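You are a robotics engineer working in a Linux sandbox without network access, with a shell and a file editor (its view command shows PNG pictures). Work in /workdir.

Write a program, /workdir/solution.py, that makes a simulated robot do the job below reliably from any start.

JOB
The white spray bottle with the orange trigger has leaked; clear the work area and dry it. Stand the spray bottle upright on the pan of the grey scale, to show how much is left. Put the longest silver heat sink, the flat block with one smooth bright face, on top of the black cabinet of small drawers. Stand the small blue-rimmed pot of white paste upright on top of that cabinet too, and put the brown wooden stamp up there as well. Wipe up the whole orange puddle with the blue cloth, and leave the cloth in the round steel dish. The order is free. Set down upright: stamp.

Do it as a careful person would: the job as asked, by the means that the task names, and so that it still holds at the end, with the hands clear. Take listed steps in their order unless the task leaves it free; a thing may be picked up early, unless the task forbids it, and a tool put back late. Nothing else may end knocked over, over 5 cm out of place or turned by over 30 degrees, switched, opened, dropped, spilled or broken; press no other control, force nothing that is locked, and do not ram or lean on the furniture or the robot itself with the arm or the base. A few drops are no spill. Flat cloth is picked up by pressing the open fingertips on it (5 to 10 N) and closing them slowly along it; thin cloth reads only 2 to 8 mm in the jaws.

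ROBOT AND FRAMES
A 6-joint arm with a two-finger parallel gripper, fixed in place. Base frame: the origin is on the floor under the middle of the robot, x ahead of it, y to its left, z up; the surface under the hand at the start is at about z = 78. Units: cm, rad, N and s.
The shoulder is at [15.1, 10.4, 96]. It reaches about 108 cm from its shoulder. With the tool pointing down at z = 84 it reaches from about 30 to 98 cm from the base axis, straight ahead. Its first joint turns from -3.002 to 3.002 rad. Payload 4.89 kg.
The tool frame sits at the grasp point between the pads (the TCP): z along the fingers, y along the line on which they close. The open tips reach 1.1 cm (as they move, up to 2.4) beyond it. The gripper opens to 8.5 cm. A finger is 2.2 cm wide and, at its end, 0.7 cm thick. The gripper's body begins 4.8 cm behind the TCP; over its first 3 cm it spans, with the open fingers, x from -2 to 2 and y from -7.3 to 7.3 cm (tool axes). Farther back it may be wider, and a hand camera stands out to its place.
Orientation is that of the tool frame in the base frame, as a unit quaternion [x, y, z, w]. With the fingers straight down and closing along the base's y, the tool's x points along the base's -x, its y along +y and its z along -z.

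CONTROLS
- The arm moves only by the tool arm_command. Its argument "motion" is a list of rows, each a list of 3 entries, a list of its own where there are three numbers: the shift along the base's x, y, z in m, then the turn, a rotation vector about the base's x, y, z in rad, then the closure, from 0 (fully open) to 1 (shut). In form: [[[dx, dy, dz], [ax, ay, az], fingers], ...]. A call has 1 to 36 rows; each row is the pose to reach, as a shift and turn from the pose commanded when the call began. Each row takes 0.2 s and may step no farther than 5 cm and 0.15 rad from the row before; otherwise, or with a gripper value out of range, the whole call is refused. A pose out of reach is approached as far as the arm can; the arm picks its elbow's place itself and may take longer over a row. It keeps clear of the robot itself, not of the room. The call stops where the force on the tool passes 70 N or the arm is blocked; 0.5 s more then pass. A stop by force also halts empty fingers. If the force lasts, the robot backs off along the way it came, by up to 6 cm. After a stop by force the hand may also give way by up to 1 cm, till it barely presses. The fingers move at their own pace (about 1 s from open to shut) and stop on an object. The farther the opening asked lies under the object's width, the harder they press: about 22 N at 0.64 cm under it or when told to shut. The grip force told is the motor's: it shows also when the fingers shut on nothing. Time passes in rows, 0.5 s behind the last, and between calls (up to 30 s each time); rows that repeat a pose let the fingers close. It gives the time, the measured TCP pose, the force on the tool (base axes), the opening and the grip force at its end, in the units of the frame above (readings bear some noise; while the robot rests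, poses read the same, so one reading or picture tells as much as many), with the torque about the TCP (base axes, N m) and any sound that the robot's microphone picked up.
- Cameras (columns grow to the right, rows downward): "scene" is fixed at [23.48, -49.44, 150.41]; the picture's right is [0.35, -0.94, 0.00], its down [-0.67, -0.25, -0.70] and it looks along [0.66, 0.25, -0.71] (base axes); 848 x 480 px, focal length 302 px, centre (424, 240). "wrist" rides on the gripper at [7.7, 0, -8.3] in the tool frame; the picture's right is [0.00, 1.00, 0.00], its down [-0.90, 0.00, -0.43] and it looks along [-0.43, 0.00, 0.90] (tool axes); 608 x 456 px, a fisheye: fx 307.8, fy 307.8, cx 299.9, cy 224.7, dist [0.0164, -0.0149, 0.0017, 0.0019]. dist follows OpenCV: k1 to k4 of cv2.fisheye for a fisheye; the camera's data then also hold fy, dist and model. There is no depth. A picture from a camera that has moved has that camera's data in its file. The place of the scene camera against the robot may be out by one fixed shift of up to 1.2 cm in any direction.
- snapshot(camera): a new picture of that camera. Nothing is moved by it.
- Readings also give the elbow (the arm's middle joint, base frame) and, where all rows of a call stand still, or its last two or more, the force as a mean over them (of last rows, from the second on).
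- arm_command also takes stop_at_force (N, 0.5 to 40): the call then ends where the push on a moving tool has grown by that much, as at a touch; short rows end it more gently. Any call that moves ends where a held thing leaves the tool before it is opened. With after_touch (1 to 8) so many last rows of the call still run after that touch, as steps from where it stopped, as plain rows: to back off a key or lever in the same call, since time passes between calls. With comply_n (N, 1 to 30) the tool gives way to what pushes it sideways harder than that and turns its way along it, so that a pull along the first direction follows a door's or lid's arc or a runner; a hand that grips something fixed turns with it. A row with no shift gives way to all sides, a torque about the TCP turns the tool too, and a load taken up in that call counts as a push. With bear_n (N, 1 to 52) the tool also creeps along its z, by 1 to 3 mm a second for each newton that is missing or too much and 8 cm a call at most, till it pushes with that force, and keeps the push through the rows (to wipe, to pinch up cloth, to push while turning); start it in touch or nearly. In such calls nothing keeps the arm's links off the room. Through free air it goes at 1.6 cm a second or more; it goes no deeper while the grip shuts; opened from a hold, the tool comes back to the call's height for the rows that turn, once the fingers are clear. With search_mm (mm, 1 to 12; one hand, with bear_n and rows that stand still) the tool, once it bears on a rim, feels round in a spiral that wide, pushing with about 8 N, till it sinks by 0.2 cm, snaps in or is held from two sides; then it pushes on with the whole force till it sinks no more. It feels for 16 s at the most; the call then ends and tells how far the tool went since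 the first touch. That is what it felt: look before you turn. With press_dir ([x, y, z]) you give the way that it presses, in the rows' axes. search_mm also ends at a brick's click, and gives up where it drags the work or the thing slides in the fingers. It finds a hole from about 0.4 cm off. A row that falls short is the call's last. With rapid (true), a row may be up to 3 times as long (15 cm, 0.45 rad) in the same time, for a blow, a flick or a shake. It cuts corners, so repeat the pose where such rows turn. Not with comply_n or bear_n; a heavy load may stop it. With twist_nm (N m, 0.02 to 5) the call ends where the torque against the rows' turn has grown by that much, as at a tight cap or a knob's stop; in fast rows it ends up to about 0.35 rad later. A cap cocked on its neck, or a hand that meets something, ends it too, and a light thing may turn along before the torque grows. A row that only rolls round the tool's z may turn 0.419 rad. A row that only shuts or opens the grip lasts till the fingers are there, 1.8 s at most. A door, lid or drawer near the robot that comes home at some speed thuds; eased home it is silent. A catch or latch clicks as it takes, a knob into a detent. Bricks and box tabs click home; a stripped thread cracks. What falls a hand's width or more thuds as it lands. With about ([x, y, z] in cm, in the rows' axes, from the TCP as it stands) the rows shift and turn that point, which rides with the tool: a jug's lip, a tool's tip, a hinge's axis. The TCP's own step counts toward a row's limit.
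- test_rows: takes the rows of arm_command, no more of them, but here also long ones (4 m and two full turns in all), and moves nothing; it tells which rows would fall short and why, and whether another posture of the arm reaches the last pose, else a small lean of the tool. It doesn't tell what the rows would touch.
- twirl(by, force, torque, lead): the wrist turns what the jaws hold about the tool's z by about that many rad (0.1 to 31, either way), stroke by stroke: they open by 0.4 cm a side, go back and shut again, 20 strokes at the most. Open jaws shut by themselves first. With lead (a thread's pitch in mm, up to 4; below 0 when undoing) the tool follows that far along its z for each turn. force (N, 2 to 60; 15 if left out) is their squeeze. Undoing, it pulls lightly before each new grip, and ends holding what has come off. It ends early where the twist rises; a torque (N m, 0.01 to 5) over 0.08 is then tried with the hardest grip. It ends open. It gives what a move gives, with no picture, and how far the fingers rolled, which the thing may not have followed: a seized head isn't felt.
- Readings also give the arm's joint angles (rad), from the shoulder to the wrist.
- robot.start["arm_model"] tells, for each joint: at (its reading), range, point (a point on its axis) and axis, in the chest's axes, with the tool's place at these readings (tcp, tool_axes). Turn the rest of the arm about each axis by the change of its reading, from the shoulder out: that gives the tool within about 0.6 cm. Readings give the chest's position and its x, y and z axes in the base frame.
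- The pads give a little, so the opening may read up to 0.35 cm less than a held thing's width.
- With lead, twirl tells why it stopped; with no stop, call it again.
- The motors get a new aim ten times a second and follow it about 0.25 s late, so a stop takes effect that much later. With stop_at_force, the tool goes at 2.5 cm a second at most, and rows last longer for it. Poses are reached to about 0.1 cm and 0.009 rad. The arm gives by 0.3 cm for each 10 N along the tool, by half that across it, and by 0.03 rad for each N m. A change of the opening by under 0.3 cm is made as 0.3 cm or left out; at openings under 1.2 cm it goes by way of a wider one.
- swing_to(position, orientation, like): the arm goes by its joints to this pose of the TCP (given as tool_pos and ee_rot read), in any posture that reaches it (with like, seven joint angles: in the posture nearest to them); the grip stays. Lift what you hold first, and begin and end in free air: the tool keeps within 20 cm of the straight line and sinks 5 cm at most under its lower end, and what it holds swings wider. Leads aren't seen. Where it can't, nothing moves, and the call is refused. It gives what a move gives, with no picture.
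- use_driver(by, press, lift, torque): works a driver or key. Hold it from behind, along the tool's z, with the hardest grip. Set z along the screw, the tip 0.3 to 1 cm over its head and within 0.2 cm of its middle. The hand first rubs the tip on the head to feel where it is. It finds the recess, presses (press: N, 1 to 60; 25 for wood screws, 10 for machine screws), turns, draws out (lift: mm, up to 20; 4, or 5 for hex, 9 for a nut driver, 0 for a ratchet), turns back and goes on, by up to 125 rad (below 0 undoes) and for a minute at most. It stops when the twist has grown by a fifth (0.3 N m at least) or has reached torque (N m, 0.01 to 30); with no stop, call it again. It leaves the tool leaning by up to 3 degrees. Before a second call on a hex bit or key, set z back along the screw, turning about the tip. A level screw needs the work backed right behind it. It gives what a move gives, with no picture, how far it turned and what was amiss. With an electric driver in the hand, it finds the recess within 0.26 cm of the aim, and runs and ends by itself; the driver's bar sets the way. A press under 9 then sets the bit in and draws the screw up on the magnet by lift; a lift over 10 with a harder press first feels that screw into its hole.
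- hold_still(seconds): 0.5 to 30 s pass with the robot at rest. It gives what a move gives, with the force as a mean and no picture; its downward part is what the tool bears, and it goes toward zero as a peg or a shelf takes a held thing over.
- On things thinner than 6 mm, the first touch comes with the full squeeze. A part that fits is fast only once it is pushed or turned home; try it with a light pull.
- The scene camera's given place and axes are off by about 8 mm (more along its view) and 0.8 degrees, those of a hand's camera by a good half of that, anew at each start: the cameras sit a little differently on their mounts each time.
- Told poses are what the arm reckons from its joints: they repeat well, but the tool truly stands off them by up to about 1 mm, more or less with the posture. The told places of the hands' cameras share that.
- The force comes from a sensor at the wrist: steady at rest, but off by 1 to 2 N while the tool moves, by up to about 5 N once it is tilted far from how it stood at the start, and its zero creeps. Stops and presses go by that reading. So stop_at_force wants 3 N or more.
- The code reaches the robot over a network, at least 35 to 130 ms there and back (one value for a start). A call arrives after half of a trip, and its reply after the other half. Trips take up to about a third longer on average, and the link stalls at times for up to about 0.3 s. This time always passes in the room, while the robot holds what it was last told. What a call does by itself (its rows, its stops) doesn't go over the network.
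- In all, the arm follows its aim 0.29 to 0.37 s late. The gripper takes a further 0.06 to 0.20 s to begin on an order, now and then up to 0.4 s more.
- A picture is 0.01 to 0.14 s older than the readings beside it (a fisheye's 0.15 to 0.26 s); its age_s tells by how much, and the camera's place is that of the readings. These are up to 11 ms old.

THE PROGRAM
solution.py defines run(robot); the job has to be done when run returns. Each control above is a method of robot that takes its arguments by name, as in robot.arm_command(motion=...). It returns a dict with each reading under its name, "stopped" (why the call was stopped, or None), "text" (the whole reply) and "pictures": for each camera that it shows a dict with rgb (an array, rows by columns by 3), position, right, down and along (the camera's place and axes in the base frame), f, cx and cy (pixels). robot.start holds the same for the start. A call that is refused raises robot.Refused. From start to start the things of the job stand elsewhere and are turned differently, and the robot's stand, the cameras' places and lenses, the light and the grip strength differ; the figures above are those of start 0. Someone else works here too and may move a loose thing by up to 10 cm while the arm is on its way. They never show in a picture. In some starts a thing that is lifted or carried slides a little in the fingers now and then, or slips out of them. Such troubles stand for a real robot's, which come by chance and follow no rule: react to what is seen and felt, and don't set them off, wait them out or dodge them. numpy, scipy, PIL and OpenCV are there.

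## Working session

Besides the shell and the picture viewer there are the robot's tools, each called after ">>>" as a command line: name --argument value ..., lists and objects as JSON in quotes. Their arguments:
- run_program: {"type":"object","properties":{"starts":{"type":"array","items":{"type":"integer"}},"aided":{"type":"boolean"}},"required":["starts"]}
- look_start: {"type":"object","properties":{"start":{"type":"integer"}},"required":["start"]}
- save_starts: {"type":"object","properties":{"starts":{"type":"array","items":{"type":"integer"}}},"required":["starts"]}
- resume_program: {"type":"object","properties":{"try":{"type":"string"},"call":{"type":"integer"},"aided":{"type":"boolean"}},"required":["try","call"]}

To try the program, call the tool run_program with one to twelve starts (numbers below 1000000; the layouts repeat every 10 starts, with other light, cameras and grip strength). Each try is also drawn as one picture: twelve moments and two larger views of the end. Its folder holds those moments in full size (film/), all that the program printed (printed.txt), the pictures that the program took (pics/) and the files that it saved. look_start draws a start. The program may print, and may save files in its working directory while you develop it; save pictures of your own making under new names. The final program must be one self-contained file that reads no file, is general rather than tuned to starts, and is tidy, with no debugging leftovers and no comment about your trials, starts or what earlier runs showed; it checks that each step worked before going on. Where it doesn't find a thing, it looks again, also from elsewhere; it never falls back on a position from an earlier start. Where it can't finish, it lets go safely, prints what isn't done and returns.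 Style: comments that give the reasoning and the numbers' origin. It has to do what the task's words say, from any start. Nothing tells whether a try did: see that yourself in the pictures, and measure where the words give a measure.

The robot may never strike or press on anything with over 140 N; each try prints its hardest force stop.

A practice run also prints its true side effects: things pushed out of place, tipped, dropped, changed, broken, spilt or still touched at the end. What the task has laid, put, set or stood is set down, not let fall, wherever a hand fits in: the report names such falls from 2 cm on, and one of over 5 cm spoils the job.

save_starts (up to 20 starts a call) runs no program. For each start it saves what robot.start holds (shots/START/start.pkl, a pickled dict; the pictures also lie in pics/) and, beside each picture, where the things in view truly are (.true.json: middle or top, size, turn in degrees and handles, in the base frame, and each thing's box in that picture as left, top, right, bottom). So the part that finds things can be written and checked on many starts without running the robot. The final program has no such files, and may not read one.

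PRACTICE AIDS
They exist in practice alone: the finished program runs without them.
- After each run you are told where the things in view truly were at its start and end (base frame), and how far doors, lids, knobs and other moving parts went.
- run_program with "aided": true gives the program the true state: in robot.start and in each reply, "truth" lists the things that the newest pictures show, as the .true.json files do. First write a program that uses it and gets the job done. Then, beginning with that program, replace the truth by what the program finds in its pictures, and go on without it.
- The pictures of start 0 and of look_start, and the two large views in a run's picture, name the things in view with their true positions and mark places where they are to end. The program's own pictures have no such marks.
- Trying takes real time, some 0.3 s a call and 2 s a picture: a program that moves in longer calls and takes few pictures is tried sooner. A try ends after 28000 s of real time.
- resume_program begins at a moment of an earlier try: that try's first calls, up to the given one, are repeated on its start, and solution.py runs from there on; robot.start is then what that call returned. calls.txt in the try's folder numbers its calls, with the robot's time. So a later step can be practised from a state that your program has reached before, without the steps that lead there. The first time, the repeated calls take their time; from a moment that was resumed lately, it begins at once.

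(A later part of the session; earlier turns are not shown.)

```bash
cd /workdir && cat src/head.py src/arm.py src/vision.py
```

```text
"""Clears and dries the bench after the spray bottle has leaked.

The wrist camera surveys the bench, and each thing is found by matching a simple solid model of
it to the pictures' colours. The bottle goes onto the scale; the heat sink, the pot and the stamp
go onto the cabinet. The cloth is gathered into a wad, wipes up the puddle and is left in the dish.

Units are cm, N and degrees, in the base frame.
"""
import contextlib
import copy
import itertools
import math
from dataclasses import dataclass, replace
from typing import NamedTuple

import cv2
import numpy as np
from scipy import ndimage
from scipy.optimize import least_squares
from scipy.spatial.distance import cdist
from scipy.spatial.transform import Rotation

# From the description of the robot and its place.
BENCH_Z = 78.0
FULL_GAP = 8.5
EMPTY_GAP = 0.15        # shut jaws read 0; even thin cloth keeps them 0.2 cm apart
MAX_ROWS = 36
ROW_TURN = 7.5          # a row may turn by 0.15 rad, which is 8.6 degrees

HIGH = BENCH_Z + 45     # the TCP's height for travel: the fingertips clear the 41 cm fan
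HUB = np.array([55.0, 0.0, HIGH])       # the middle of the arm's reach, where any heading is possible
BENCH_RED, BENCH_BLUE = -0.21, 0.02     # the teal bench's log(R/G) and log(B/G) in neutral light


class Failed(Exception):
    """A step that can't be finished; the message says why."""


class Lost(Exception):
    """What was held has slipped out of the fingers."""


class Missed(Exception):
    """The fingers have met something else than what they were to take."""


def wrap(degrees):
    return (degrees + 180) % 360 - 180


def turn_z(degrees):
    c, s = math.cos(math.radians(degrees)), math.sin(math.radians(degrees))
    return np.array([[c, -s, 0], [s, c, 0], [0, 0, 1]])


def turn_y(degrees):
    c, s = math.cos(math.radians(degrees)), math.sin(math.radians(degrees))
    return np.array([[c, 0, s], [0, 1, 0], [-s, 0, c]])


def level_distance(a, b):
    return math.hypot(a[0] - b[0], a[1] - b[1])


# --------------------------------------------------------------------------------------
# The arm
# --------------------------------------------------------------------------------------
class Pose(NamedTuple):
    """A pose of the TCP whose jaws close along a level line.

    yaw is the heading in degrees (0: jaws along the base's y, camera toward the robot). It is
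    not wrapped, because it stands for the last joint's winding. lean, in degrees, swings the
    fingers from straight down toward that heading.
    """
    p: np.ndarray
    yaw: float = 0.0
    lean: float = 0.0

    @property
    def rot(self):
        """The tool's axes as columns."""
        return turn_z(self.yaw) @ turn_y(-self.lean) @ np.diag([-1.0, 1.0, -1.0])

    def shifted(self, x=0.0, y=0.0, z=0.0):
        return self._replace(p=self.p + (x, y, z))

    def at_height(self, z):
        return self.shifted(z=z - self.p[2])

    def backed(self, distance):
        """The pose drawn back along the fingers."""
        return self._replace(p=self.p - distance * self.rot[:, 2])

    def toward(self, other, share):
        return Pose(*(a + (b - a) * share for a, b in zip(self, other)))


def pose(x, y, z, yaw=0.0, lean=0.0):
    return Pose(np.array([x, y, z], float), yaw, lean)


def tip_reach(gap):
    """How far the fingertips pass the TCP: 1.1 cm wide open, 2.4 cm shut, on their links' arc."""
    return 2.4 - 1.3 * (gap / FULL_GAP) ** 3


class Kinematics:
    """Closed-form posture (elbow up, wrist down) of the arm that robot.start describes."""

    def __init__(self, start):
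        model = start["arm_model"]
        point = np.array(model["point"]) + start["chest position"]
        axis = np.array(model["axis"])
        tcp = np.array(model["tcp"]) + start["chest position"]
        side = axis[1]

        def in_plane(v):
            return np.linalg.norm(v - (v @ side) * side)

        self.base = point[0]
        self.upper = in_plane(point[3] - point[1])
        self.fore = in_plane(point[4] - point[3])
        self.offset = (point[5] - point[0]) @ side
        self.wrist = abs((point[6] - point[5]) @ axis[5])
        self.hand = (tcp - point[5]) @ axis[6]
        self.roll_limit = np.degrees(model["range"][6][1])
        self.elbow_range = model["range"][3]
        self.scene_camera = np.array(start["pictures"]["scene"]["position"], float)

    def links(self, at):
        """Balls (x, y, z, radius) along the wrist and forearm, or None if `at` is out of reach."""
        tool_x, _, tool_z = at.rot.T
        wrist2 = at.p - self.hand * tool_z
        dx, dy = (wrist2 - self.base)[:2]
        radius = math.hypot(dx, dy)
        if radius < self.offset + 8:
            return None
        swing = math.atan2(dy, dx) - math.asin(self.offset / radius)
        out = np.array([math.cos(swing), math.sin(swing), 0.0])
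        side = np.array([-out[1], out[0], 0.0])
        bend = np.cross(side, tool_z)
        if np.linalg.norm(bend) < 0.4:                      # near the wrist's singular line
            return None
        bend /= np.linalg.norm(bend)
        roll = math.degrees(math.atan2(np.cross(bend, tool_x) @ tool_z, bend @ tool_x))
        plain = math.degrees(swing) - at.yaw                # the roll if the hand were upright
        if abs(plain + wrap(roll - plain)) > self.roll_limit - 4:
            return None
        wrist1 = wrist2 + self.wrist * bend
        span = wrist1 - self.offset * side - self.base
        length = np.linalg.norm(span)
        cosine = (length ** 2 - self.upper ** 2 - self.fore ** 2) / (2 * self.upper * self.fore)
        if not math.cos(self.elbow_range[1] - 0.1) < cosine < math.cos(self.elbow_range[0] + 0.25):
            return None
        rise = math.atan2(span[2], span @ out) + math.acos(
            (self.upper ** 2 + length ** 2 - self.fore ** 2) / (2 * self.upper * length))
        elbow = self.base + self.upper * (math.cos(rise) * out + [0, 0, math.sin(rise)])
        end = self.base + span
        # The hand has to stay off the arm's own column, shoulder and upper arm (radius 6 to 7.5).
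        own = [self.base + (0, 0, h) for h in (-16, -8, 0)]
        own += [self.base + self.offset * side + (elbow - self.base) * s for s in np.linspace(0, 1, 7)]
        hand = [wrist1, wrist2, at.backed(16).p, at.backed(6).p, at.p + 8.4 * tool_x - 11 * tool_z]
        if cdist(own, hand).min() < 13.0:
            return None
        centres = [wrist2, wrist2 - 3 * tool_z, wrist1, wrist1 + 3 * bend, end, end - 3 * side]
        centres += [end + (elbow - end) * s for s in (0.2, 0.4, 0.6)]
        return np.column_stack([centres, np.full(len(centres), 4.6)])

    def reaches(self, at):
        return self.links(at) is not None

    def room_to_camera(self, balls):
        """For each ball, the room between it and the scene camera, which is allowed a radius of 5 cm."""
        apart = self.scene_camera - balls[:, :3]
        apart[:, 2] = np.maximum(apart[:, 2], 0)        # what is higher has to pass it on the way up
        return np.linalg.norm(apart, axis=1) - balls[:, 3] - 5

    def is_free(self, at):
        """Whether the pose is in reach and clear of the scene camera, whose told place may be 2 cm out."""
        links = self.links(at)
        return links is not None and self.room_to_camera(np.vstack([links, hand_balls(at, FULL_GAP)])).min() > 2


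def hand_balls(at, gap):
    """Balls (x, y, z, radius) that cover the fingers, the gripper's body and its two boxes."""
    half, tip = gap / 2, tip_reach(gap)
    balls = [(0, 0, -z, 4.0) for z in (11, 14, 17, 20)]
    balls += [(0, 0, -7, 2.6), (8.4, 0, -11, 3.0), (-4, 0, -11.5, 2.2)]
    for s in (-1, 1):
        balls += [(x, s * (half + 0.4), z, 0.6) for x in (-0.6, 0.6) for z in (tip - 0.6, tip - 2.0)]
        balls += [(0, s * (half + 1.2), tip - 4.3, 1.5), (0, s * (3.2 + 0.55 * half), -5.8, 2.0)]
    balls = np.array(balls, float)
    balls[:, :3] = at.p + balls[:, :3] @ at.rot.T
    return balls


class Arm:
    """Moves by arm_command and keeps the newest readings."""

    def __init__(self, robot):
        self.robot = robot
        self.kinematics = Kinematics(robot.start)
        self.reading = robot.start
        self.closure = 0.0
        self.holding = False

    @property
    def pose(self):
        joints = self.reading["joint angles"]
        wound = math.degrees(joints[0] - joints[6])
        _, tool_y, tool_z = Rotation.from_quat(self.reading["ee_rot"]).as_matrix().T
        yaw = wound + wrap(math.degrees(math.atan2(-tool_y[0], tool_y[1])) - wound)
        lean = math.degrees(math.atan2(tool_z @ turn_z(yaw)[:, 0], -tool_z[2]))
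        return Pose(np.array(self.reading["tool_pos"], float), yaw, lean)

    @property
    def gap(self):
        return self.reading["finger_gap"]

    def command(self, rows, **options):
        self.reading = self.robot.arm_command(motion=rows, **options)
        stopped = self.reading["stopped"]
        if self.holding and ("left the tool" in (stopped or "") or self.gap < EMPTY_GAP):
            self.holding = False
            raise Lost
        return stopped

    def _turn_to(self, at):
        return (Rotation.from_matrix(at.rot) * Rotation.from_quat(self.reading["ee_rot"]).inv()).as_rotvec()

    def _poses_through(self, targets, step, turn):
        """The way through the targets, in steps of `step` cm and `turn` degrees at most."""
        poses, last = [], self.pose
        for target in targets:
            angle = math.hypot(target.yaw - last.yaw, target.lean - last.lean)
            count = math.ceil(max(np.linalg.norm(target.p - last.p) / step, angle / turn) - 0.01)
            poses += [last.toward(target, (k + 1) / count) for k in range(count)]
            last = target
        return poses

    def _rows(self, poses):
        here = self.pose.p
        return [[((at.p - here) / 100).tolist(), self._turn_to(at).tolist(), self.closure] for at in poses]

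    def can_pass(self, *targets):
        """Whether the robot's own test finds the way through the targets within reach and clear of its body."""
        rows = self._rows(self._poses_through(targets, 100, 45)[:MAX_ROWS])
        return "fall short" not in self.robot.test_rows(motion=rows)["text"]

    def move(self, *targets, step=4.0, **options):
        """Goes through the targets in rows of `step` cm at most; returns why it stopped early.

        A stop takes effect 0.3 s late, so moves that feel their way take short steps. Their
        stop_at_force is 4 N or more, because the moving force sensor errs by 2 N.
        """
        askew = self._turn_to(self.pose)        # left over from a stop, or from a pose out of reach
        if np.linalg.norm(askew) > 0.017:
            count = math.ceil(np.linalg.norm(askew) / math.radians(ROW_TURN))
            self.command([[[0, 0, 0], (askew * (k + 1) / count).tolist(), self.closure] for k in range(count)])
        poses = self._poses_through(targets, step, ROW_TURN)
        for first in range(0, len(poses), MAX_ROWS):
            part = poses[first:first + MAX_ROWS]
            stopped = self.command(self._rows(part), **options)
            if stopped:
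                return stopped
            if "out of reach" in self.reading["text"] and np.linalg.norm(part[-1].p - self.pose.p) > 1.5:
                raise Failed("the arm has fallen short of a pose")
        return None

    def raised(self, at, z=HIGH):
        """The pose lifted to the height z; where the arm isn't free there, drawn in toward the hub."""
        top = at.at_height(max(z, at.p[2]))
        hub = Pose(np.append(HUB[:2], top.p[2]), at.yaw, 0.0)
        return next(filter(self.kinematics.is_free, (top.toward(hub, k / 20) for k in range(20))), hub)

    def free_between(self, start, end):
        return all(self.kinematics.is_free(start.toward(end, share)) for share in np.linspace(0.1, 0.9, 9))

    def travel(self, target, z=HIGH, by=()):
        """Rises to the height z, crosses there and comes down on the target.

        `by` lists places (x, y) to pass, the best first; the first one with a free way is taken.
        """
        start, end = self.raised(self.pose, z), self.raised(target, z)
        middle = start.toward(end, 0.5)
        for place in [*by, middle.p[:2], HUB[:2]]:
            via = middle._replace(p=np.append(place, middle.p[2]))
            if self.free_between(start, via) and self.free_between(via, end):
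                break
        stopped = self.move(start, via, end, target)
        if stopped:
            raise Failed(f"the arm was {stopped}")

    def set_gap(self, gap):
        closure, self.holding = 1 - gap / FULL_GAP, False
        if closure != self.closure:
            self.closure = closure
            self.command([[[0, 0, 0], [0, 0, 0], closure]])

    def grip(self, closures=(1.0,), **options):
        """Shuts the jaws, by way of these closures."""
        self.closure = 1.0
        self.command([[[0, 0, 0], [0, 0, 0], closure] for closure in closures], **options)
        self.holding = self.gap > EMPTY_GAP

    def settle(self):
        """Lets the arm come to rest: a fisheye picture is up to 0.26 s older than its readings."""
        self.reading = self.robot.hold_still(seconds=0.5)

    def let_go_safely(self):
        """Lowers whatever is held until something bears it, opens and draws back."""
        if self.holding:
            self.holding = False
            with contextlib.suppress(Failed):
                self.move(self.pose.at_height(BENCH_Z + 2.5), step=0.5, stop_at_force=4)
        self.set_gap(FULL_GAP)
        # Folded up against itself, the arm only gets out by bringing the hand upright on the way.
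        back = self.pose.backed(5)
        for out in (back, back._replace(lean=back.lean / 2)):
            with contextlib.suppress(Failed):
                return self.move(out, self.raised(out), step=2)


# --------------------------------------------------------------------------------------
# Pictures
# --------------------------------------------------------------------------------------
def log_ratios(rgb):
    """log(R/G), log(B/G) and G. The ratios hardly change with light and shade."""
    red, green, blue = cv2.split(cv2.GaussianBlur(rgb.astype(np.float32), (0, 0), 0.8) + 2)
    return np.log(red / green), np.log(blue / green), green


class Camera:
    """What sets this run's wrist camera apart: its colour cast, its gain and its mounting error."""

    def __init__(self, picture):
        # The teal bench fills much of any view from above, so it serves as the grey card.
        red, blue, green = log_ratios(picture["rgb"])
        teal = (red < -0.12) & (red > -0.36) & (blue > -0.09) & (blue < 0.17) & (green > 40)
        self.cast = np.median(red[teal]) - BENCH_RED, np.median(blue[teal]) - BENCH_BLUE
        self.level = np.median(green[teal])
        self.shift = np.zeros(3)
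        self.turn = np.eye(3)

    def colours(self, rgb):
        """Masks of the colours that the job's things have; the limits lie between their materials' ratios."""
< truncated lines 347-443 >
...["tool_pos"] + piece @ tool.T)
        return self.free


class Grid:
    """A level raster; rows run along the base's x, columns along its y."""

    def __init__(self, outline, cell):
        """The raster spans the points of `outline`; `inside` marks the cells within their hull."""
        outline = np.asarray(outline, float)[:, :2]
        self.low, self.cell = outline.min(0), cell
        x, y = np.meshgrid(*(np.arange(a, b, cell) for a, b in zip(self.low, outline.max(0))), indexing="ij")
        self.xy = np.dstack([x, y])
        self.inside = self.covered(outline)

    def covered(self, points, margin=0.0):
        """The cells under the points' hull, or within `margin` of it."""
        mask = np.zeros(self.xy.shape[:2], np.uint8)
        hull = cv2.convexHull(((points[:, 1::-1] - self.low[::-1]) / self.cell).round().astype(np.int32))
        cv2.fillConvexPoly(mask, hull, 1)
        if margin:
            cv2.polylines(mask, [hull], True, 1, max(1, round(2 * margin / self.cell)))
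        return mask > 0

    def read(self, mask, places):
        """The mask's values at these places (x, y); False off the raster."""
        return ndimage.map_coordinates(mask, ((np.atleast_2d(places) - self.low) / self.cell).T, order=0)

    def at(self, z):
        return np.dstack([self.xy, np.full(self.xy.shape[:2], z)])

    def share(self, views, colour, z):
        """For each cell at height z: the share of views that show the colour, and how many see it."""
        points, hits, seen = self.at(z), 0.0, 0.0
        for view in views:
            hit, free = view.sample(points, view.colour[colour], view.free)
            hits, seen = hits + hit * free, seen + free
        return (self.inside * hits / np.maximum(seen, 1)).astype(np.float32), seen


# --------------------------------------------------------------------------------------
# The things, as convex parts in cm: origin in the middle of the foot, z up
# --------------------------------------------------------------------------------------
def box(xs, ys, zs):
    return np.array([(x, y, z) for x in xs for y in ys for z in zs], float)


def ring(radius, z, width=None):
    angle = np.linspace(0, 2 * np.pi, 20, endpoint=False)
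    return np.column_stack([radius * np.cos(angle), (width or radius) * np.sin(angle), np.full(20, z)])


def slab(length, width, zs, corner=0.0):
    """A block, with enough points along its edges to follow the fisheye's bending."""
    xs = np.linspace(corner - length / 2, length / 2 - corner, 7)
    ys = np.linspace(corner - width / 2, width / 2 - corner, 7)
    return np.vstack([box(xs, (-width / 2, width / 2), zs), box((-length / 2, length / 2), ys, zs)])


def joined(*point_sets):
    return np.vstack(point_sets)


@dataclass(eq=False)
class Shape:
    name: str
    parts: list             # (colour or None, points), listed along the axis
    weights: dict           # how much each colour counts in a match
    mark: tuple             # (colour, point, radius): a patch that a search can start from
    least: float            # the lowest match that counts as found
    period: float = 360     # the turn after which it looks the same; 0 if it is round
    halo: float = 0.9       # the width of the border in which its colours must have ended
    axis: tuple = (0, 0, 1)


def block(length, width, height, colour, least):
    """The heat sink, on one of its sides. Its flanks mirror whatever is near, so only its top has a colour."""
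    return Shape("heat sink", [(None, slab(length, width, (0, height))), (colour, slab(length, width, (height,)))],
                 {colour: 1.0}, (colour, (0, 0, height), min(length, width) / 2), least, 180, halo=1.8)


# The sizes are the things' measured ones. Each lowest match is about three quarters of a clear one.
# The bottle's nozzle points along -x.
BOTTLE = Shape("spray bottle", [
    (None, joined(ring(4.05, 0, 2.6), ring(4.05, 8, 2.6))),
    ("light", joined(ring(4.05, 8, 2.6), ring(4.0, 10, 2.6), ring(1.4, 15.2))),
    ("orange", joined(ring(1.65, 15.2), ring(1.65, 18.6))),
    ("orange", box((-4.6, -3.7), (-0.6, 0.6), (15.2, 19.4))),
    ("orange", box((-6.0, -4.5), (-0.75, 0.75), (20.3, 22.0))),
    ("light", np.array([(x, y, z) for y in (-1.2, 1.2) for x, z in
                        ((-4.4, 22.4), (2.3, 22.4), (3.9, 19.6), (3.9, 17.8), (-4.5, 19.6))]))],
    {"light": 0.55, "orange": 0.45}, ("light", (-1.0, 0, 22.0), 1.2), 0.6, halo=0.7)
SINK = block(11.1, 5.8, 2.8, "light", 0.75)
POT = Shape("paste pot", [
    ("blue", joined(ring(3.15, 0), ring(3.15, 0.6))),
    (None, joined(ring(3.1, 0.6), ring(3.1, 2.7))),
    ("blue", joined(ring(3.2, 2.7), ring(3.2, 3.4))),
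    ("light", ring(2.9, 3.4))],
    {"light": 0.5, "blue": 0.5}, ("light", (0, 0, 3.3), 2.8), 0.45, 0, halo=0.6)
STAMP = Shape("stamp", [
    ("orange", slab(2.6, 5.4, (0.3, 1.7))),
    ("orange", joined(ring(0.5, 1.7), ring(0.55, 3.8))),
    ("orange", joined(ring(0.55, 3.6), ring(1.25, 5.5), ring(1.15, 6.6)))],
    {"orange": 1.0}, ("orange", (0, 0, 1.5), 1.3), 0.62, 180, halo=1.5)
DISH = Shape("steel dish", [(None, joined(ring(4.8, 0), ring(6.6, 5))), ("other", ring(6.6, 5))],
             {"other": 1.0}, ("other", (0, 0, 5), 6.6), 0.68, 0, halo=1.5)
FULL_DISH = Shape(DISH.name, [DISH.parts[0], ("steel", ring(6.6, 5)), ("cloth", ring(5.8, 5))],
                  {"steel": 0.5, "cloth": 0.5}, DISH.mark, 0.25, 0, halo=1.5)
# The display and the tare button lie at the -x end, the pan takes up the rest.
SCALE = Shape("scale", [("grey", slab(21.5, 16.8, (1.8,), 1.2)),
                        ("display", box((-9.7, -7.3), (-3, 3), (1.8,)))],
              {"grey": 0.75, "display": 0.25}, ("grey", (0, 0, 1.8), 8.4), 0.6, halo=1.5)
# The drawers face -x. They are grey, the frame between them and the top are black.
CABINET = Shape("cabinet", [("other", slab(14.8, 38.8, (0, 10, 20, 30))), ("black", slab(14.8, 38.8, (30,)))],
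                {"other": 0.3, "black": 0.7}, ("black", (0, 0, 30), 7.4), 0.6, 180, halo=2.0)


def fallen(shape, roll, tilt, middle, mark, least):
    """The shape rolled about its axis, then tilted toward +x until it lies.

    Its origin is then under the point `middle` cm up its axis. mark is (colour, x, radius).
    """
    rot = turn_y(tilt) @ turn_z(roll)
    parts = [(colour, (points - (0, 0, middle)) @ rot.T) for colour, points in shape.parts]
    height = -min(points[:, 2].min() for _, points in parts)
    return Shape(shape.name, [(colour, points + (0, 0, height)) for colour, points in parts], shape.weights,
                 (mark[0], (mark[1], 0, height), mark[2]), least, halo=shape.halo, axis=(1, 0, 0))


# How things can lie after a fall. Then the bottle's label shows, and the pot's white wall.
BOTTLE_LEFT, BOTTLE_RIGHT = (fallen(replace(BOTTLE, parts=[("light", BOTTLE.parts[0][1])] + BOTTLE.parts[1:]),
                                    roll, 90, 11, ("orange", 6, 1.8), 0.48) for roll in (-90, 90))
STAMP_FLAT, STAMP_ON_EDGE = (fallen(STAMP, roll, tilt, 3, ("orange", 0, 1.3), 0.58)
                             for roll, tilt in ((0, 90), (90, 106)))
POT_ON_SIDE = fallen(replace(POT, weights={"pale": 0.5, "cloth": 0.5}, halo=1.2, parts=[
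    ("cloth", joined(ring(3.15, 0), ring(3.15, 0.6))),
    ("pale", joined(ring(3.1, 0.6), ring(3.1, 2.6))),
    ("cloth", joined(ring(3.2, 2.6), ring(3.2, 3.4))),
    ("pale", ring(2.7, 3.3))]), 0, 90, 1.7, ("other", 0, 2.2), 0.5)
POT_UPSIDE_DOWN = Shape(POT.name, [(None, joined(ring(3.2, 0), ring(3.2, 2.8))), ("cloth", ring(3.15, 3.4))],
                        {"cloth": 1.0}, ("cloth", (0, 0, 3.4), 3.1), 0.7, 0, halo=2.0)
SINK_ON_SIDE = block(11.1, 2.8, 5.8, "light", 0.7)
# On its end, the sink has its face toward +x.
SINK_ON_END = replace(block(2.8, 5.8, 11.1, "steel", 0.6), period=360, mark=("pale", (0, 0, 11.1), 1.4))
SINK_UPSIDE_DOWN = block(11.1, 5.8, 2.8, "steel", 0.7)
FALLEN = (BOTTLE_LEFT, BOTTLE_RIGHT, STAMP_FLAT, STAMP_ON_EDGE, POT_ON_SIDE, POT_UPSIDE_DOWN,
          SINK_ON_SIDE, SINK_ON_END, SINK_UPSIDE_DOWN)


class Thing(NamedTuple):
    """A shape at a place, turned by yaw, and how well that matched the pictures (0 to 1)."""
    shape: Shape
    p: np.ndarray
    yaw: float = 0.0
    score: float = 0.0

    def world(self, points):
        return self.p + np.asarray(points, float) @ turn_z(self.yaw).T

    @property
    def points(self):
        return self.world(np.vstack([points for _, points in self.shape.parts]))

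    @property
    def merit(self):
        """How far the match lies above the lowest that counts (0) toward a perfect one (1)."""
        # Up on the cabinet the white wall gets into the border of what stands there.
        least = self.shape.least * (0.7 if self.p[2] > BENCH_Z + 10 and self.shape not in FALLEN else 1)
        return (self.score - least) / (1 - least)

    @property
    def top(self):
        return self.points[:, 2].max()


def match(thing, view):
    """The overlap of the thing's drawn colours with the picture's, and how much of it shows."""
    shape = thing.shape
    pixels = view.project(thing.points)
    halo = max(2, round(shape.halo * view.focal[0] / np.linalg.norm(thing.p - view.place)))
    low = np.maximum(pixels.min(0) - halo - 1, 0).astype(int)
    high = np.minimum(pixels.max(0) + halo + 2, view.free.shape[::-1]).astype(int)
    if (high - low < 3).any():
        return 0.0, 0.0
    window = np.s_[low[1]:high[1], low[0]:high[0]]
    free = view.free[window]
    labels, near = np.zeros_like(free), np.zeros_like(free)
    colours = list(shape.weights)
    ends = np.cumsum([len(points) for _, points in shape.parts])
    parts = list(zip(shape.parts, np.split(((pixels - low) * 16).round().astype(np.int32), ends[:-1])))
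    if (view.place - thing.p) @ turn_z(thing.yaw) @ shape.axis < 0:
        parts.reverse()     # the nearer parts are drawn over the farther ones
    for (colour, _), corners in parts:
        outline = cv2.convexHull(corners)
        cv2.fillConvexPoly(labels, outline, colours.index(colour) + 1 if colour else 255, shift=4)
        cv2.polylines(near, [outline], True, 1, 2 * halo, shift=4)
    border = near & free & (labels == 0)
    score = 1.0
    for index, colour in enumerate(colours):
        drawn, shown = free & (labels == index + 1), view.colour[colour][window]
        union = cv2.countNonZero(drawn) + cv2.countNonZero(border & shown)
        # A product, so that each colour has to be there; a colour out of sight counts half.
        overlap = (cv2.countNonZero(drawn & shown) + 1) / (union + 2)
        score *= (0.03 + 0.97 * overlap) ** shape.weights[colour]
    spots = pixels.round().astype(int)
    inside = ((spots >= 0) & (spots < view.free.shape[::-1])).all(1)
    return score, view.free[spots[inside, 1], spots[inside, 0]].sum() / len(spots)


def best_views(thing, views, count):
    """The views that show the thing whole and large."""
    shows = [match(thing, view)[1] for view in views]
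    rank = [-s ** 3 / np.linalg.norm(thing.p - view.place) for s, view in zip(shows, views)]
    return [views[k] for k in np.argsort(rank)[:count] if shows[k] > 0.45]


def scored(thing, views):
    return thing._replace(score=float(np.mean([match(thing, view)[0] for view in views] or [0])))


def best_of(things):
    return max(things, key=lambda thing: thing.score)


def refine(thing, views, step=1.0, finest=0.05):
    """Slides and turns the thing on its support, in ever finer steps, to its best match."""
    size = np.linalg.norm(thing.points[:, :2] - thing.p[:2], axis=1).max()
    moves = [(1, 0, 0), (-1, 0, 0), (0, 1, 0), (0, -1, 0)]
    if thing.shape.period:
        moves += [(0, 0, 1), (0, 0, -1)]
    thing = scored(thing, views)
    while step >= finest:
        before = thing.score
        for along, across, turn in moves:
            trial = scored(thing._replace(p=thing.world((along * step, across * step, 0)),
                                          yaw=thing.yaw + math.degrees(turn * step / size)), views)
            if trial.score > thing.score:
                thing = trial
        if thing.score < before + 1e-4:
            step /= 2
    return thing


def settled(thing, views):
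    """The best match close to the thing's expected place."""
    return refine(thing, best_views(thing, views, 4), 0.6)


def fins_agree(sink, views):
    """Whether the sink's fins are where its shape has them. From afar they are as bright as its face."""
    votes = []
    for view in best_views(sink, views, 3):
        image = cv2.GaussianBlur(np.log(view.rgb.sum(2, dtype=np.float32) + 6), (0, 0), 0.6)
        x, y = np.meshgrid(np.linspace(-1.4, 1.4, 14), np.linspace(-1.2, 1.2, 9))
        top = sink.world(np.dstack([x, y, np.full(x.shape, sink.top - sink.p[2])]))
        if sink.shape is SINK_ON_END:       # the solid plate behind the face is the brightest strip of its end
            votes.append(x[0, view.sample(top, image)[0].mean(0).argmax()] > 0)
        else:                               # the camera's grain makes a contrast of 0.006, the fins of 0.02 and more
            contrast = cv2.blur(abs(image - cv2.GaussianBlur(image, (0, 0), 2)), (5, 5))
            votes.append((np.median(view.sample(top, contrast)) > 0.012) == (sink.shape is SINK_UPSIDE_DOWN))
    return np.mean(votes) >= 0.5


def search(shape, views, grid, support):
    """The few best matches for the shape, standing at the height `support` anywhere on the grid."""
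    colour, mark, radius = shape.mark
    share, seen = grid.share(views, colour, support + mark[2])
    share *= seen >= min(2, len(views))
    sigma = 0.6 * radius / grid.cell
    blob = cv2.GaussianBlur(share ** 2, (0, 0), sigma) - 0.7 * cv2.GaussianBlur(share ** 2, (0, 0), 2.5 * sigma)
    peaks = np.argwhere((blob == ndimage.maximum_filter(blob, int(3 * sigma) | 1)) & (blob > 0.03))
    starts = []
    for row, column in sorted(peaks, key=lambda peak: -blob[tuple(peak)])[:16]:
        place = np.append(grid.xy[row, column], support)
        turns = [Thing(shape, place - turn_z(yaw) @ (mark[0], mark[1], 0), yaw)
                 for yaw in np.arange(0, shape.period or 1, 20) - shape.period / 2]
        seeing = best_views(turns[0], views, 4)
        turned = best_of(scored(thing, seeing) for thing in turns)
        starts.append(refine(turned, seeing, max(1.0, radius / 3), max(0.5, radius / 6)))
    starts = sorted(starts, key=lambda thing: -thing.score)[:4]
    if shape.period == 360:         # the other way round it matches almost as well
        starts += [thing._replace(yaw=thing.yaw + 180) for thing in starts[:2]]
    found = [refine(thing, best_views(thing, views, 4)) for thing in starts]
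    return [thing for thing in found if grid.read(grid.inside, thing.p[:2])[0]]


def widened(outline, margin):
    return joined(*(outline + shift[:2] for shift in ring(margin, 0)))


def largest_patch(mask):
    labels, count = ndimage.label(mask)
    return labels == 1 + np.argmax(np.bincount(labels.ravel(), minlength=count + 2)[1:])
```

```bash
cd /workdir && sed -n 18,125p src/vision.py; cat src/calib.py
```

```text
        self.level = np.median(green[teal])
        self.shift = np.zeros(3)
        self.turn = np.eye(3)

    def colours(self, rgb):
        """Masks of the colours that the job's things have; the limits lie between their materials' ratios."""
        red, blue, green = log_ratios(rgb)
        red, blue, level = red - self.cast[0], blue - self.cast[1], green / self.level
        warm = red - blue
        bench = (red < BENCH_RED / 2) & (blue < 0.16)       # halfway from grey to teal
        plain = (abs(red) < -BENCH_RED / 2) & (abs(blue) < 0.16)
        glaring = rgb[..., 0] > 240                         # there the red can't rise any further
        masks = {
            "bench": bench,                                 # also the green floor beyond its edge
            "teal": bench & (blue > -0.1) & (level > 0.5),  # the bench alone
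            "other": ~bench,
            "blue": ~bench & (blue > 0.07) & (blue > -red) | (blue > 0.16) & (blue - red > 0.25),
            "cloth": (blue > 0.3) & (blue - red > 0.5),
            "orange": (warm > 0.33) & (level > 0.25) & ((red > 0.1) | glaring & (red > -0.08)),
            "light": plain & (level > 1.25),
            "pale": ~bench & (blue < 0.3) & (warm < 0.33) & (level > 0.95),
            "grey": plain & (level > 0.95),
            "display": (blue < -0.06) & (red < -0.01) & (level > 1.3),
            "black": ~bench & (abs(blue) < 0.2) & (level < 0.85),
            "steel": ~bench & (blue < 0.16) & (warm < 0.33),
        }
        return {name: mask.view(np.uint8) for name, mask in masks.items()}


class View:
    """One wrist picture: where it was taken from, its colours and the part the hand leaves free."""

    def __init__(self, camera, picture, reading):
        self.camera = camera
        self.rgb = picture["rgb"]
        self.told_place = np.array(picture["position"], float)
        self.told_axes = np.array([picture["right"], picture["down"], picture["along"]], float).T
        self.focal = np.array([picture["f"], picture["fy"]])
        self.centre = np.array([picture["cx"], picture["cy"]])
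        self.dist = np.array(picture["dist"])
        self.colour = camera.colours(self.rgb)
        self.free = self._free_of_hand(reading)

    @property
    def place(self):
        return self.told_place + self.told_axes @ self.camera.shift

    @property
    def axes(self):
        return self.told_axes @ self.camera.turn

    def _stretch(self, angle):
        k1, k2, k3, k4 = self.dist
        square = angle * angle
        return 1 + square * (k1 + square * (k2 + square * (k3 + square * k4)))

    def project(self, points):
        local = (points - self.place) @ self.axes
        radius = np.hypot(local[..., 0], local[..., 1]) + 1e-9
        angle = np.minimum(np.arctan2(radius, local[..., 2]), 1.4)
        return local[..., :2] * (angle * self._stretch(angle) / radius)[..., None] * self.focal + self.centre

    def on_level(self, pixels, z):
        """Where the rays through these pixels meet the level plane at height z."""
        flat = (np.asarray(pixels, float) - self.centre) / self.focal
        radius = np.hypot(flat[..., 0], flat[..., 1]) + 1e-9
        angle = radius / self._stretch(radius / self._stretch(radius))
        rays = np.concatenate([flat * (np.sin(angle) / radius)[..., None], np.cos(angle)[..., None]], -1)
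        rays = rays @ self.axes.T
        return self.place + rays * (z - self.place[2]) / rays[..., 2:]

    def sample(self, points, *images):
        """The images' values at a grid of points; 0 outside the picture."""
        pixels = self.project(points).astype(np.float32)
        return [cv2.remap(image, pixels, None, cv2.INTER_LINEAR) for image in images]

    def hide(self, points, margin=8):
        """Takes the outline of these points, and `margin` pixels around it, out of the free part."""
        outline = cv2.convexHull(self.project(points).round().astype(np.int32))
        cv2.fillConvexPoly(self.free, outline, 0)
        cv2.polylines(self.free, [outline], True, 0, 2 * margin)

    def without(self, thing):
        """A copy in which this thing is hidden."""
        view = copy.copy(self)
        view.free = self.free.copy()
        view.hide(thing.points, 3)
        return view

    def _free_of_hand(self, reading):
        self.free = np.zeros(self.rgb.shape[:2], np.uint8)
        cv2.circle(self.free, tuple(self.centre.astype(int).tolist()), 318, 1, -1)   # the lens's circle
        half, tip = reading["finger_gap"] / 2, tip_reach(reading["finger_gap"])
        pieces = [box((-2, 2), (y, y + 2), (-6.5, -5.3)) for y in (-4, -2, 0, 2)]
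        for s in (-1, 1):
            knuckle = box((-1.3, 1.3), (s * (half + 0.3), s * (0.6 * half + 3.9)), (tip - 5.2, tip - 4.0))
            root = box((-1.6, 1.6), (s * 1.5, s * 6.8), (-7.5, -6.2))
            middle = (knuckle + root) / 2
            pieces += [box((-1.1, 1.1), (s * half, s * (half + 0.9)), (tip - 4.2, tip)),
                       joined(knuckle, middle), joined(middle, root)]
        tool = Rotation.from_quat(reading["ee_rot"]).as_matrix()
        for piece in pieces:
            self.hide(reading["tool_pos"] + piece @ tool.T)
        return self.free


class Grid:
    """A level raster; rows run along the base's x, columns along its y."""
def bench_texture(view, grid):
    """The bare bench's mottle as seen from above, freed of light and shade; 0 elsewhere."""
    bare = cv2.morphologyEx(view.colour["bench"], cv2.MORPH_CLOSE, np.ones((5, 5), np.uint8))
    bare = cv2.erode(bare & view.free, np.ones((7, 7), np.uint8))
    image, bare = view.sample(grid.at(BENCH_Z), np.log(view.rgb.sum(2, dtype=np.float32) + 6), bare)
    bare = bare.astype(np.float32)

    def blurred(sigma):
        return cv2.GaussianBlur(image * bare, (0, 0), sigma) / (cv2.GaussianBlur(bare, (0, 0), sigma) + 1e-6)

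    mottle = blurred(0.9) - blurred(3.5)
    bare[ndimage.maximum_filter(abs(mottle) * bare, 5) > 0.12] = 0      # edges, not mottle
    return np.clip(mottle, -0.04, 0.04) * bare, bare


def calibrate(camera, views, grid):
    """Finds the camera's mounting error: the one that makes all views agree on the bench's mottle.

    Returns the number of patches that agree.
    """
    half, reach = round(4.5 / grid.cell), round(2.6 / grid.cell)       # 9 cm patches, sought within 2.6 cm
    textures = [bench_texture(view, grid) for view in views]
    pairs = []
    for (a, (mottle_a, bare_a)), (b, (mottle_b, bare_b)) in itertools.combinations(zip(views, textures), 2):
        both = cv2.blur(bare_a * bare_b, (2 * half + 1,) * 2)
        places = []
        for row, column in itertools.product(*(range(half + reach, n - half - reach, half) for n in both.shape)):
            if both[row, column] < 0.65:
                continue
            patch = mottle_a[row - half:row + half + 1, column - half:column + half + 1]
            around = mottle_b[row - half - reach:row + half + reach + 1,
                              column - half - reach:column + half + reach + 1]
            fit = cv2.matchTemplate(around, patch, cv2.TM_CCORR_NORMED)
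            i, j = np.unravel_index(fit.argmax(), fit.shape)
            if fit[i, j] > 0.35 and 0 < min(i, j) and max(i, j) < 2 * reach:
                peak = [(line[0] - line[2]) / (2 * (line[0] + line[2] - 2 * line[1]))      # parabola's top
                        for line in (fit[i - 1:i + 2, j], fit[i, j - 1:j + 2])]
                here = grid.xy[row, column]
                places.append([[*here, BENCH_Z], [*(here + (np.add((i, j), peak) - reach) * grid.cell), BENCH_Z]])
        if places:
            places = np.array(places)
            pairs.append((a, a.project(places[:, 0]), b, b.project(places[:, 1])))

    def misfit(error):
        camera.shift, camera.turn = error[:3], Rotation.from_rotvec(np.radians(error[3:])).as_matrix()
        apart = [(a.on_level(in_a, BENCH_Z) - b.on_level(in_b, BENCH_Z))[:, :2].ravel() for a, in_a, b, in_b in pairs]
        return np.concatenate(apart + [0.1 * error])        # the error is known to be small

    error = np.zeros(6)
    for scale in (0.5, 0.1):
        error = least_squares(misfit, error, loss="cauchy", f_scale=scale).x
    return int((np.hypot(*misfit(error)[:-6].reshape(-1, 2).T) < 0.25).sum())
```

```bash
cd /workdir && cat src/scene.py
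```

```text
# --------------------------------------------------------------------------------------
# What is where
# --------------------------------------------------------------------------------------
# Two rows across the arm's reach; then a look ahead, at what stands by the wall, and a look back.
SURVEY = [pose(42, -32, HIGH), pose(42, 0, HIGH), pose(42, 30, HIGH),
          pose(62, 28, HIGH, 0, -5), pose(62, 0, HIGH, 0, -5), pose(62, -28, HIGH, 0, -5),
          pose(62, -12, HIGH + 3, 0, 22), pose(62, 12, HIGH + 3, 0, 22), pose(60, 0, HIGH, -150)]
# Other places and headings, for what the first pictures didn't show.
SECOND_SURVEY = [pose(55, -22, HIGH, -90), pose(52, 8, HIGH, -90, 10), pose(52, 30, HIGH, 60),
                 pose(55, 0, HIGH, 70), pose(48, -15, HIGH, 0, 12), pose(66, 15, HIGH, 0, 12)]
REACH = box((15, 115), (-65, 80), (0,))


class Scene:
    """Takes the pictures and keeps what they have shown."""

    def __init__(self, arm):
        self.arm = arm
        self.camera = Camera(arm.robot.start["pictures"]["wrist"])
        self.views = []         # with an empty hand: the last survey's, and the newest six since
        self.things = {}
        self.bench = REACH      # the corners of the bench's top
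        self.untouched = {}     # for each thing's name, the first views with that thing hidden
        self.puddle = np.zeros((0, 2))      # the places (x, y) that are wet
        self.spill = None                   # the puddle's middle, as it was first seen

    def look(self, at=None, z=HIGH):
        if at is not None:
            self.arm.travel(at, z)
        self.arm.settle()
        picture = self.arm.robot.snapshot(camera="wrist")["pictures"]["wrist"]
        view = View(self.camera, picture, self.arm.reading)
        if self.arm.holding:        # the cloth hides what is behind it
            view.free &= 1 - cv2.dilate(view.colour["cloth"], np.ones((11, 11), np.uint8))
        else:
            self.views = self.views[:len(SURVEY)] + self.views[len(SURVEY):][-5:] + [view]
        return view

    def vantage(self, place, side=0.0):
        """A pose high over the bench from which the camera faces this place, seen from `side` cm to its left."""
        best = np.array([place[0] - 9, place[1] + side, HIGH])
        for share in np.linspace(0, 1, 21):
            p = best + share * (HUB - best)
            # The camera sits 8 cm before and above the TCP and looks 25 degrees ahead of the fingers.
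            ahead = math.degrees(math.atan2(place[0] - p[0] + 8, HIGH + 8 - place[2]))
            at = Pose(p, 0.0, float(np.clip(ahead - 25, -15, 12)))
            if self.arm.kinematics.is_free(at):
                break
        return at

    def look_at(self, place, spread=10.0):
        """Two views of a place, from either side."""
        sides = sorted((-spread, spread), key=lambda side: abs(place[1] + side - self.arm.pose.p[1]))
        return [self.look(self.vantage(place, side)) for side in sides]

    def survey(self):
        """Calibrates the camera, finds the bench and notes whatever the first pictures show."""
        for poses in (SURVEY, SECOND_SURVEY):
            for at in poses:
                self.look(at)
            grid = Grid(REACH, 1.0)
            teal = ndimage.binary_opening(grid.share(self.views, "teal", BENCH_Z)[0] > 0.7, iterations=2)
            if teal.any():
                # Things on the bench cut it into pieces; gaps of up to 16 cm are bridged.
                teal &= largest_patch(ndimage.binary_dilation(teal, iterations=8))
                self.bench = cv2.boxPoints(cv2.minAreaRect(grid.xy[teal].astype(np.float32)))
                if calibrate(self.camera, self.views, Grid(self.bench, 0.2)) >= 100:
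                    break
        else:
            raise Failed("the pictures don't agree on the bench")
        for shape in (CABINET, SCALE, DISH, BOTTLE, SINK, POT, STAMP):
            self.seek(shape, self.views)
        self.puddle = self.wet_places(self.views)
        self.find(CABINET)      # from afar its black top is hard to tell from its shadow
        self.untouched = {name: [view.without(thing) for view in self.views] for name, thing in self.things.items()}

    def look_over(self):
        """Replaces all views by a new survey, for when things may have been pushed."""
        self.views = []
        for at in SURVEY:
            self.look(at)

    def wet_places(self, views):
        """The places (x, y) round the spill where these views agree that the bench is orange."""
        grid = Grid(self.bench, 0.25)
        share, seen = grid.share(views, "orange", BENCH_Z)
        wet = ndimage.binary_opening((share > 0.6) & (seen >= 1))
        for thing in self.things.values():      # the stamp and the trigger have that colour, too
            wet &= ~grid.covered(thing.points, 1.5)
        if self.spill is None:
            patch = largest_patch(wet)
            if patch.sum() * grid.cell ** 2 < 5:        # a few drops are no spill
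                return np.zeros((0, 2))
            self.spill = np.append(grid.xy[patch].mean(0), BENCH_Z)
        return grid.xy[wet & (np.linalg.norm(grid.xy - self.spill[:2], axis=2) < 10)]

    def seek(self, shape, views):
        """Searches these views for the thing, wherever it could be; notes it if it is there."""
        # Once the hand has been at work, the thing may have fallen over; the bottle even with its neck off the bench.
        forms = [shape] + [form for form in FALLEN if form.name == shape.name and form.name in self.untouched]
        grid = Grid(widened(self.bench, 6 if BOTTLE_LEFT in forms else 0), 0.5)
        supports = [(grid, BENCH_Z)]
        others = [other for name, other in self.things.items() if name != shape.name]
        if shape in GOALS:
            supports += [(Grid(other.points, 0.5), other.top) for other in others
                         if other.shape in (GOALS[shape].base, SCALE)]
        for (top, z), other in itertools.product(supports, others):
            if other.top > z:
                top.inside &= ~top.covered(other.points)
        if shape is STAMP and len(self.puddle):
            grid.inside &= ~grid.covered(self.puddle, 3.0)
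        found = [thing for form in forms for support in supports for thing in search(form, views, *support)]
        last = self.things.get(shape.name)
        if last:
            found.append(settled(last, views))
        found = [thing for thing in found if thing.merit >= 0 and not self.is_bystander(thing)
                 and (shape not in GOALS or self.credible(thing, views))]
        if not found:
            return None
        # Of two good matches, the one nearer to the last place is the likelier.
        return self.note(max(found, key=lambda thing: thing.merit - level_distance(thing.p, (last or thing).p) / 100))

    def is_bystander(self, thing):
        """Whether the match is something else that has stood there all along, like the fan's round foot."""
        before = best_views(thing, self.untouched.get(thing.shape.name, []), 4)
        return scored(thing, before).score >= 0.75 * thing.score

    def credible(self, thing, views):
        """Whether a match is where it was or seen whole; for the heat sink, also whether it is the right way up."""
        last = self.things.get(thing.shape.name)
        stayed = last and last.shape is thing.shape and np.linalg.norm(last.p - thing.p) < 1.5
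        if not stayed and max(match(thing, view)[1] for view in views) < 0.85:
            return False
        return thing.shape not in (SINK, SINK_UPSIDE_DOWN, SINK_ON_END) or fins_agree(thing, views)

    def confirm(self, thing, views, least=0.0):
        """The thing as these views show it close to its expected place, or None if its merit is under `least`."""
        thing = settled(thing, views)
        P('  confirm', thing.shape.name, round(thing.score, 2), '' if thing.merit >= least else 'REJECTED')
        return self.note(thing) if thing.merit >= least else None

    def note(self, thing):
        period = thing.shape.period or 360
        self.things[thing.shape.name] = thing._replace(yaw=(thing.yaw + period / 2) % period - period / 2)
        return self.things[thing.shape.name]

    def find(self, shape):
        """Where the thing is now: looks where it was last seen, then over the whole bench."""
        last = self.things.get(shape.name)
        views = self.look_at(last.p + (0, 0, last.shape.mark[1][2])) if last else []
        for poses in ((), SURVEY[:8], SECOND_SURVEY):
            views += [self.look(at) for at in poses]
            thing = views and self.seek(shape, views)
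            if thing and thing.shape is not shape:      # it takes views from well aside to tell which way round it lies
                views += self.look_at(thing.p, 20)
                thing = self.seek(shape, views[-4:])
            if thing:
                return thing
        self.things.pop(shape.name, None)
        raise Failed(f"the {shape.name} can't be found")


class Obstacles:
    """How far any point is from what the hand must not touch while it goes for the target.

    A cell over the bench counts as taken unless some picture shows the bench, the cloth or the
    puddle right through it. That covers the fan and the small parts, which have no model. Higher
    than 25 cm the pictures overlap too little; what reaches so high is taken to be as tall as the fan.
    """
    CELL = 0.75
    TIGHT = 2.25

    def __init__(self, scene, target=None):
        self.kinematics, self.cabinet = scene.arm.kinematics, scene.things[CABINET.name]
        self.views = scene.views
        self.grid = grid = Grid(scene.bench, self.CELL)
        self.levels = np.arange(BENCH_Z + 1.2, BENCH_Z + 50, self.CELL)
        taken = self._unseen()
        # Over the things that have a model, the model knows better.
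        outlines = [thing.points for thing in scene.things.values()
                    if thing.shape is not CABINET and not (target and thing.shape.name == target.shape.name)]
        outlines.append(self.cabinet.world(box((-8.8, 7.4), (-19.4, 19.4), (30,))))     # with its handles
        for points in outlines + ([target.points] if target else []):
            taken[:, grid.covered(points, 1.2)] = False
        # Nothing floats, but what is over 12 cm tall may overhang its foot by 7 cm.
        standing = ndimage.binary_opening(np.logical_and.accumulate(taken), np.ones((1, 2, 2)))
        tall = standing[self.levels > BENCH_Z + 12][0]
        taken = standing | taken & (ndimage.distance_transform_edt(~tall, self.CELL) < 7)
        for points in outlines:
            taken[self.levels < points[:, 2].max()] |= grid.covered(points)
        self.bare = grid.inside & ~taken.any(0)
        self.distance = ndimage.distance_transform_edt(~taken, self.CELL) - self.CELL / 2

    def _unseen(self):
        """The cells, level by level, that no picture sees through."""
        seen = self.levels[self.levels < BENCH_Z + 25]
        cells = np.vstack([self.grid.at(z) for z in seen])
        taken = np.ones(cells.shape[:2], bool)
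        for view in self.views:
            empty = (view.colour["bench"] | view.colour["cloth"] | view.colour["orange"]) & view.free
            empty = cv2.morphologyEx(empty, cv2.MORPH_OPEN, np.ones((5, 5), np.uint8))
            taken &= view.sample(cells, empty)[0] == 0
        taken = taken.reshape(len(seen), *self.grid.inside.shape)
        taken = taken[np.minimum(np.arange(len(self.levels)), len(seen) - 1)]
        taken[self.levels > BENCH_Z + 41] = False
        taken &= ndimage.binary_erosion(self.grid.inside, iterations=4)
        # Shiny flanks mirror the bench, so low things are filled in down from their tops.
        low = self.levels < BENCH_Z + 7
        taken[low] = np.logical_or.accumulate(taken[low][::-1])[::-1]
        return taken

    def room_to_things(self, balls):
        """For each ball (x, y, z, radius), the room between it and the nearest taken cell."""
        index = np.column_stack([balls[:, 2] - self.levels[0], balls[:, :2] - self.grid.low]) / self.CELL
        inner = np.clip(index, 0, np.array(self.distance.shape) - 1)
        beyond = np.linalg.norm(index - inner, axis=1) * self.CELL
        return np.hypot(ndimage.map_coordinates(self.distance, inner.T, order=1), beyond) - balls[:, 3]

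    def room_to_furniture(self, balls):
        """For each ball, the room between it and the cabinet, the wall or the bench."""
        x, y, z = ((balls[:, :3] - self.cabinet.p) @ turn_z(self.cabinet.yaw)).T
        cabinet = np.linalg.norm(np.maximum([-8.8 - x, abs(y) - 19.4, z - 30], 0), axis=0)
        # The wall is right behind the cabinet. From 26 cm above it, hooks stand out as far as its middle.
        hooks = np.hypot(np.maximum(-x, 0), np.maximum(30 + 26 - z, 0))
        bench = np.where(balls[:, 3] > 1, z, np.inf)        # only the fingertips belong close to it
        return np.min([cabinet, 9 - x, hooks, bench], axis=0) - balls[:, 3]

    def crowding(self, path, load=None, gap=FULL_GAP):
        """A cost of these poses: 0 with 2.5 cm of room all round, and TIGHT with about 0.5 cm.

        It is infinite if they are out of reach or run into the furniture. The taken cells are only
        an outer bound of the things, so they merely cost where the hand can feel its way; the arm's
        links can't. `load` holds balls in the tool's axes.
        """
        balls = [self.kinematics.links(at) for at in path]
        if any(links is None for links in balls) or self.room_to_things(np.vstack(balls)).min() < -1:
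            return math.inf
        balls += [hand_balls(at, gap) for at in path]
        if load is not None:
            balls += [np.column_stack([at.p + load[:, :3] @ at.rot.T, load[:, 3]]) for at in path]
        balls = np.vstack(balls)
        room = self.room_to_furniture(balls)
        if room.min() < -0.3:       # the balls are that much larger than the hand
            return math.inf
        room = np.min([room, self.room_to_things(balls), self.kinematics.room_to_camera(balls)], axis=0)
        return 3 * max(0, 1 - room.min()) + 0.3 * max(0, 2.5 - room.min()) + 0.1 * np.maximum(1 - room, 0).sum()

    def places_to_pass(self, start, end):
        """Places between two points, the best first: a short way with little standing under it."""
        crowded = ndimage.distance_transform_edt(self.bare, self.CELL) < 5

        def cost(place):
            return sum(np.linalg.norm(b - a) * (1 + 4 * self.grid.read(crowded, np.linspace(a, b, 20)).mean())
                       for a, b in ((start[:2], place), (place, end[:2])))

        return sorted(self.grid.xy[::5, ::5].reshape(-1, 2), key=cost)[:8]

    def open_place(self, near, radius, shun):
        """The place closest to `near` with `radius` of bare bench around it, free of the colours to shun."""
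        bare = self.bare.copy()
        for colour in shun:
            bare &= self.grid.share(self.views, colour, BENCH_Z)[0] < 0.4
        lack = np.maximum(radius - ndimage.distance_transform_edt(np.pad(bare, 1), self.CELL)[1:-1, 1:-1], 0)
        cost = 20 * lack + np.linalg.norm(self.grid.xy - near[:2], axis=2)
        return np.append(self.grid.xy.reshape(-1, 2)[cost.argmin()], BENCH_Z)
```

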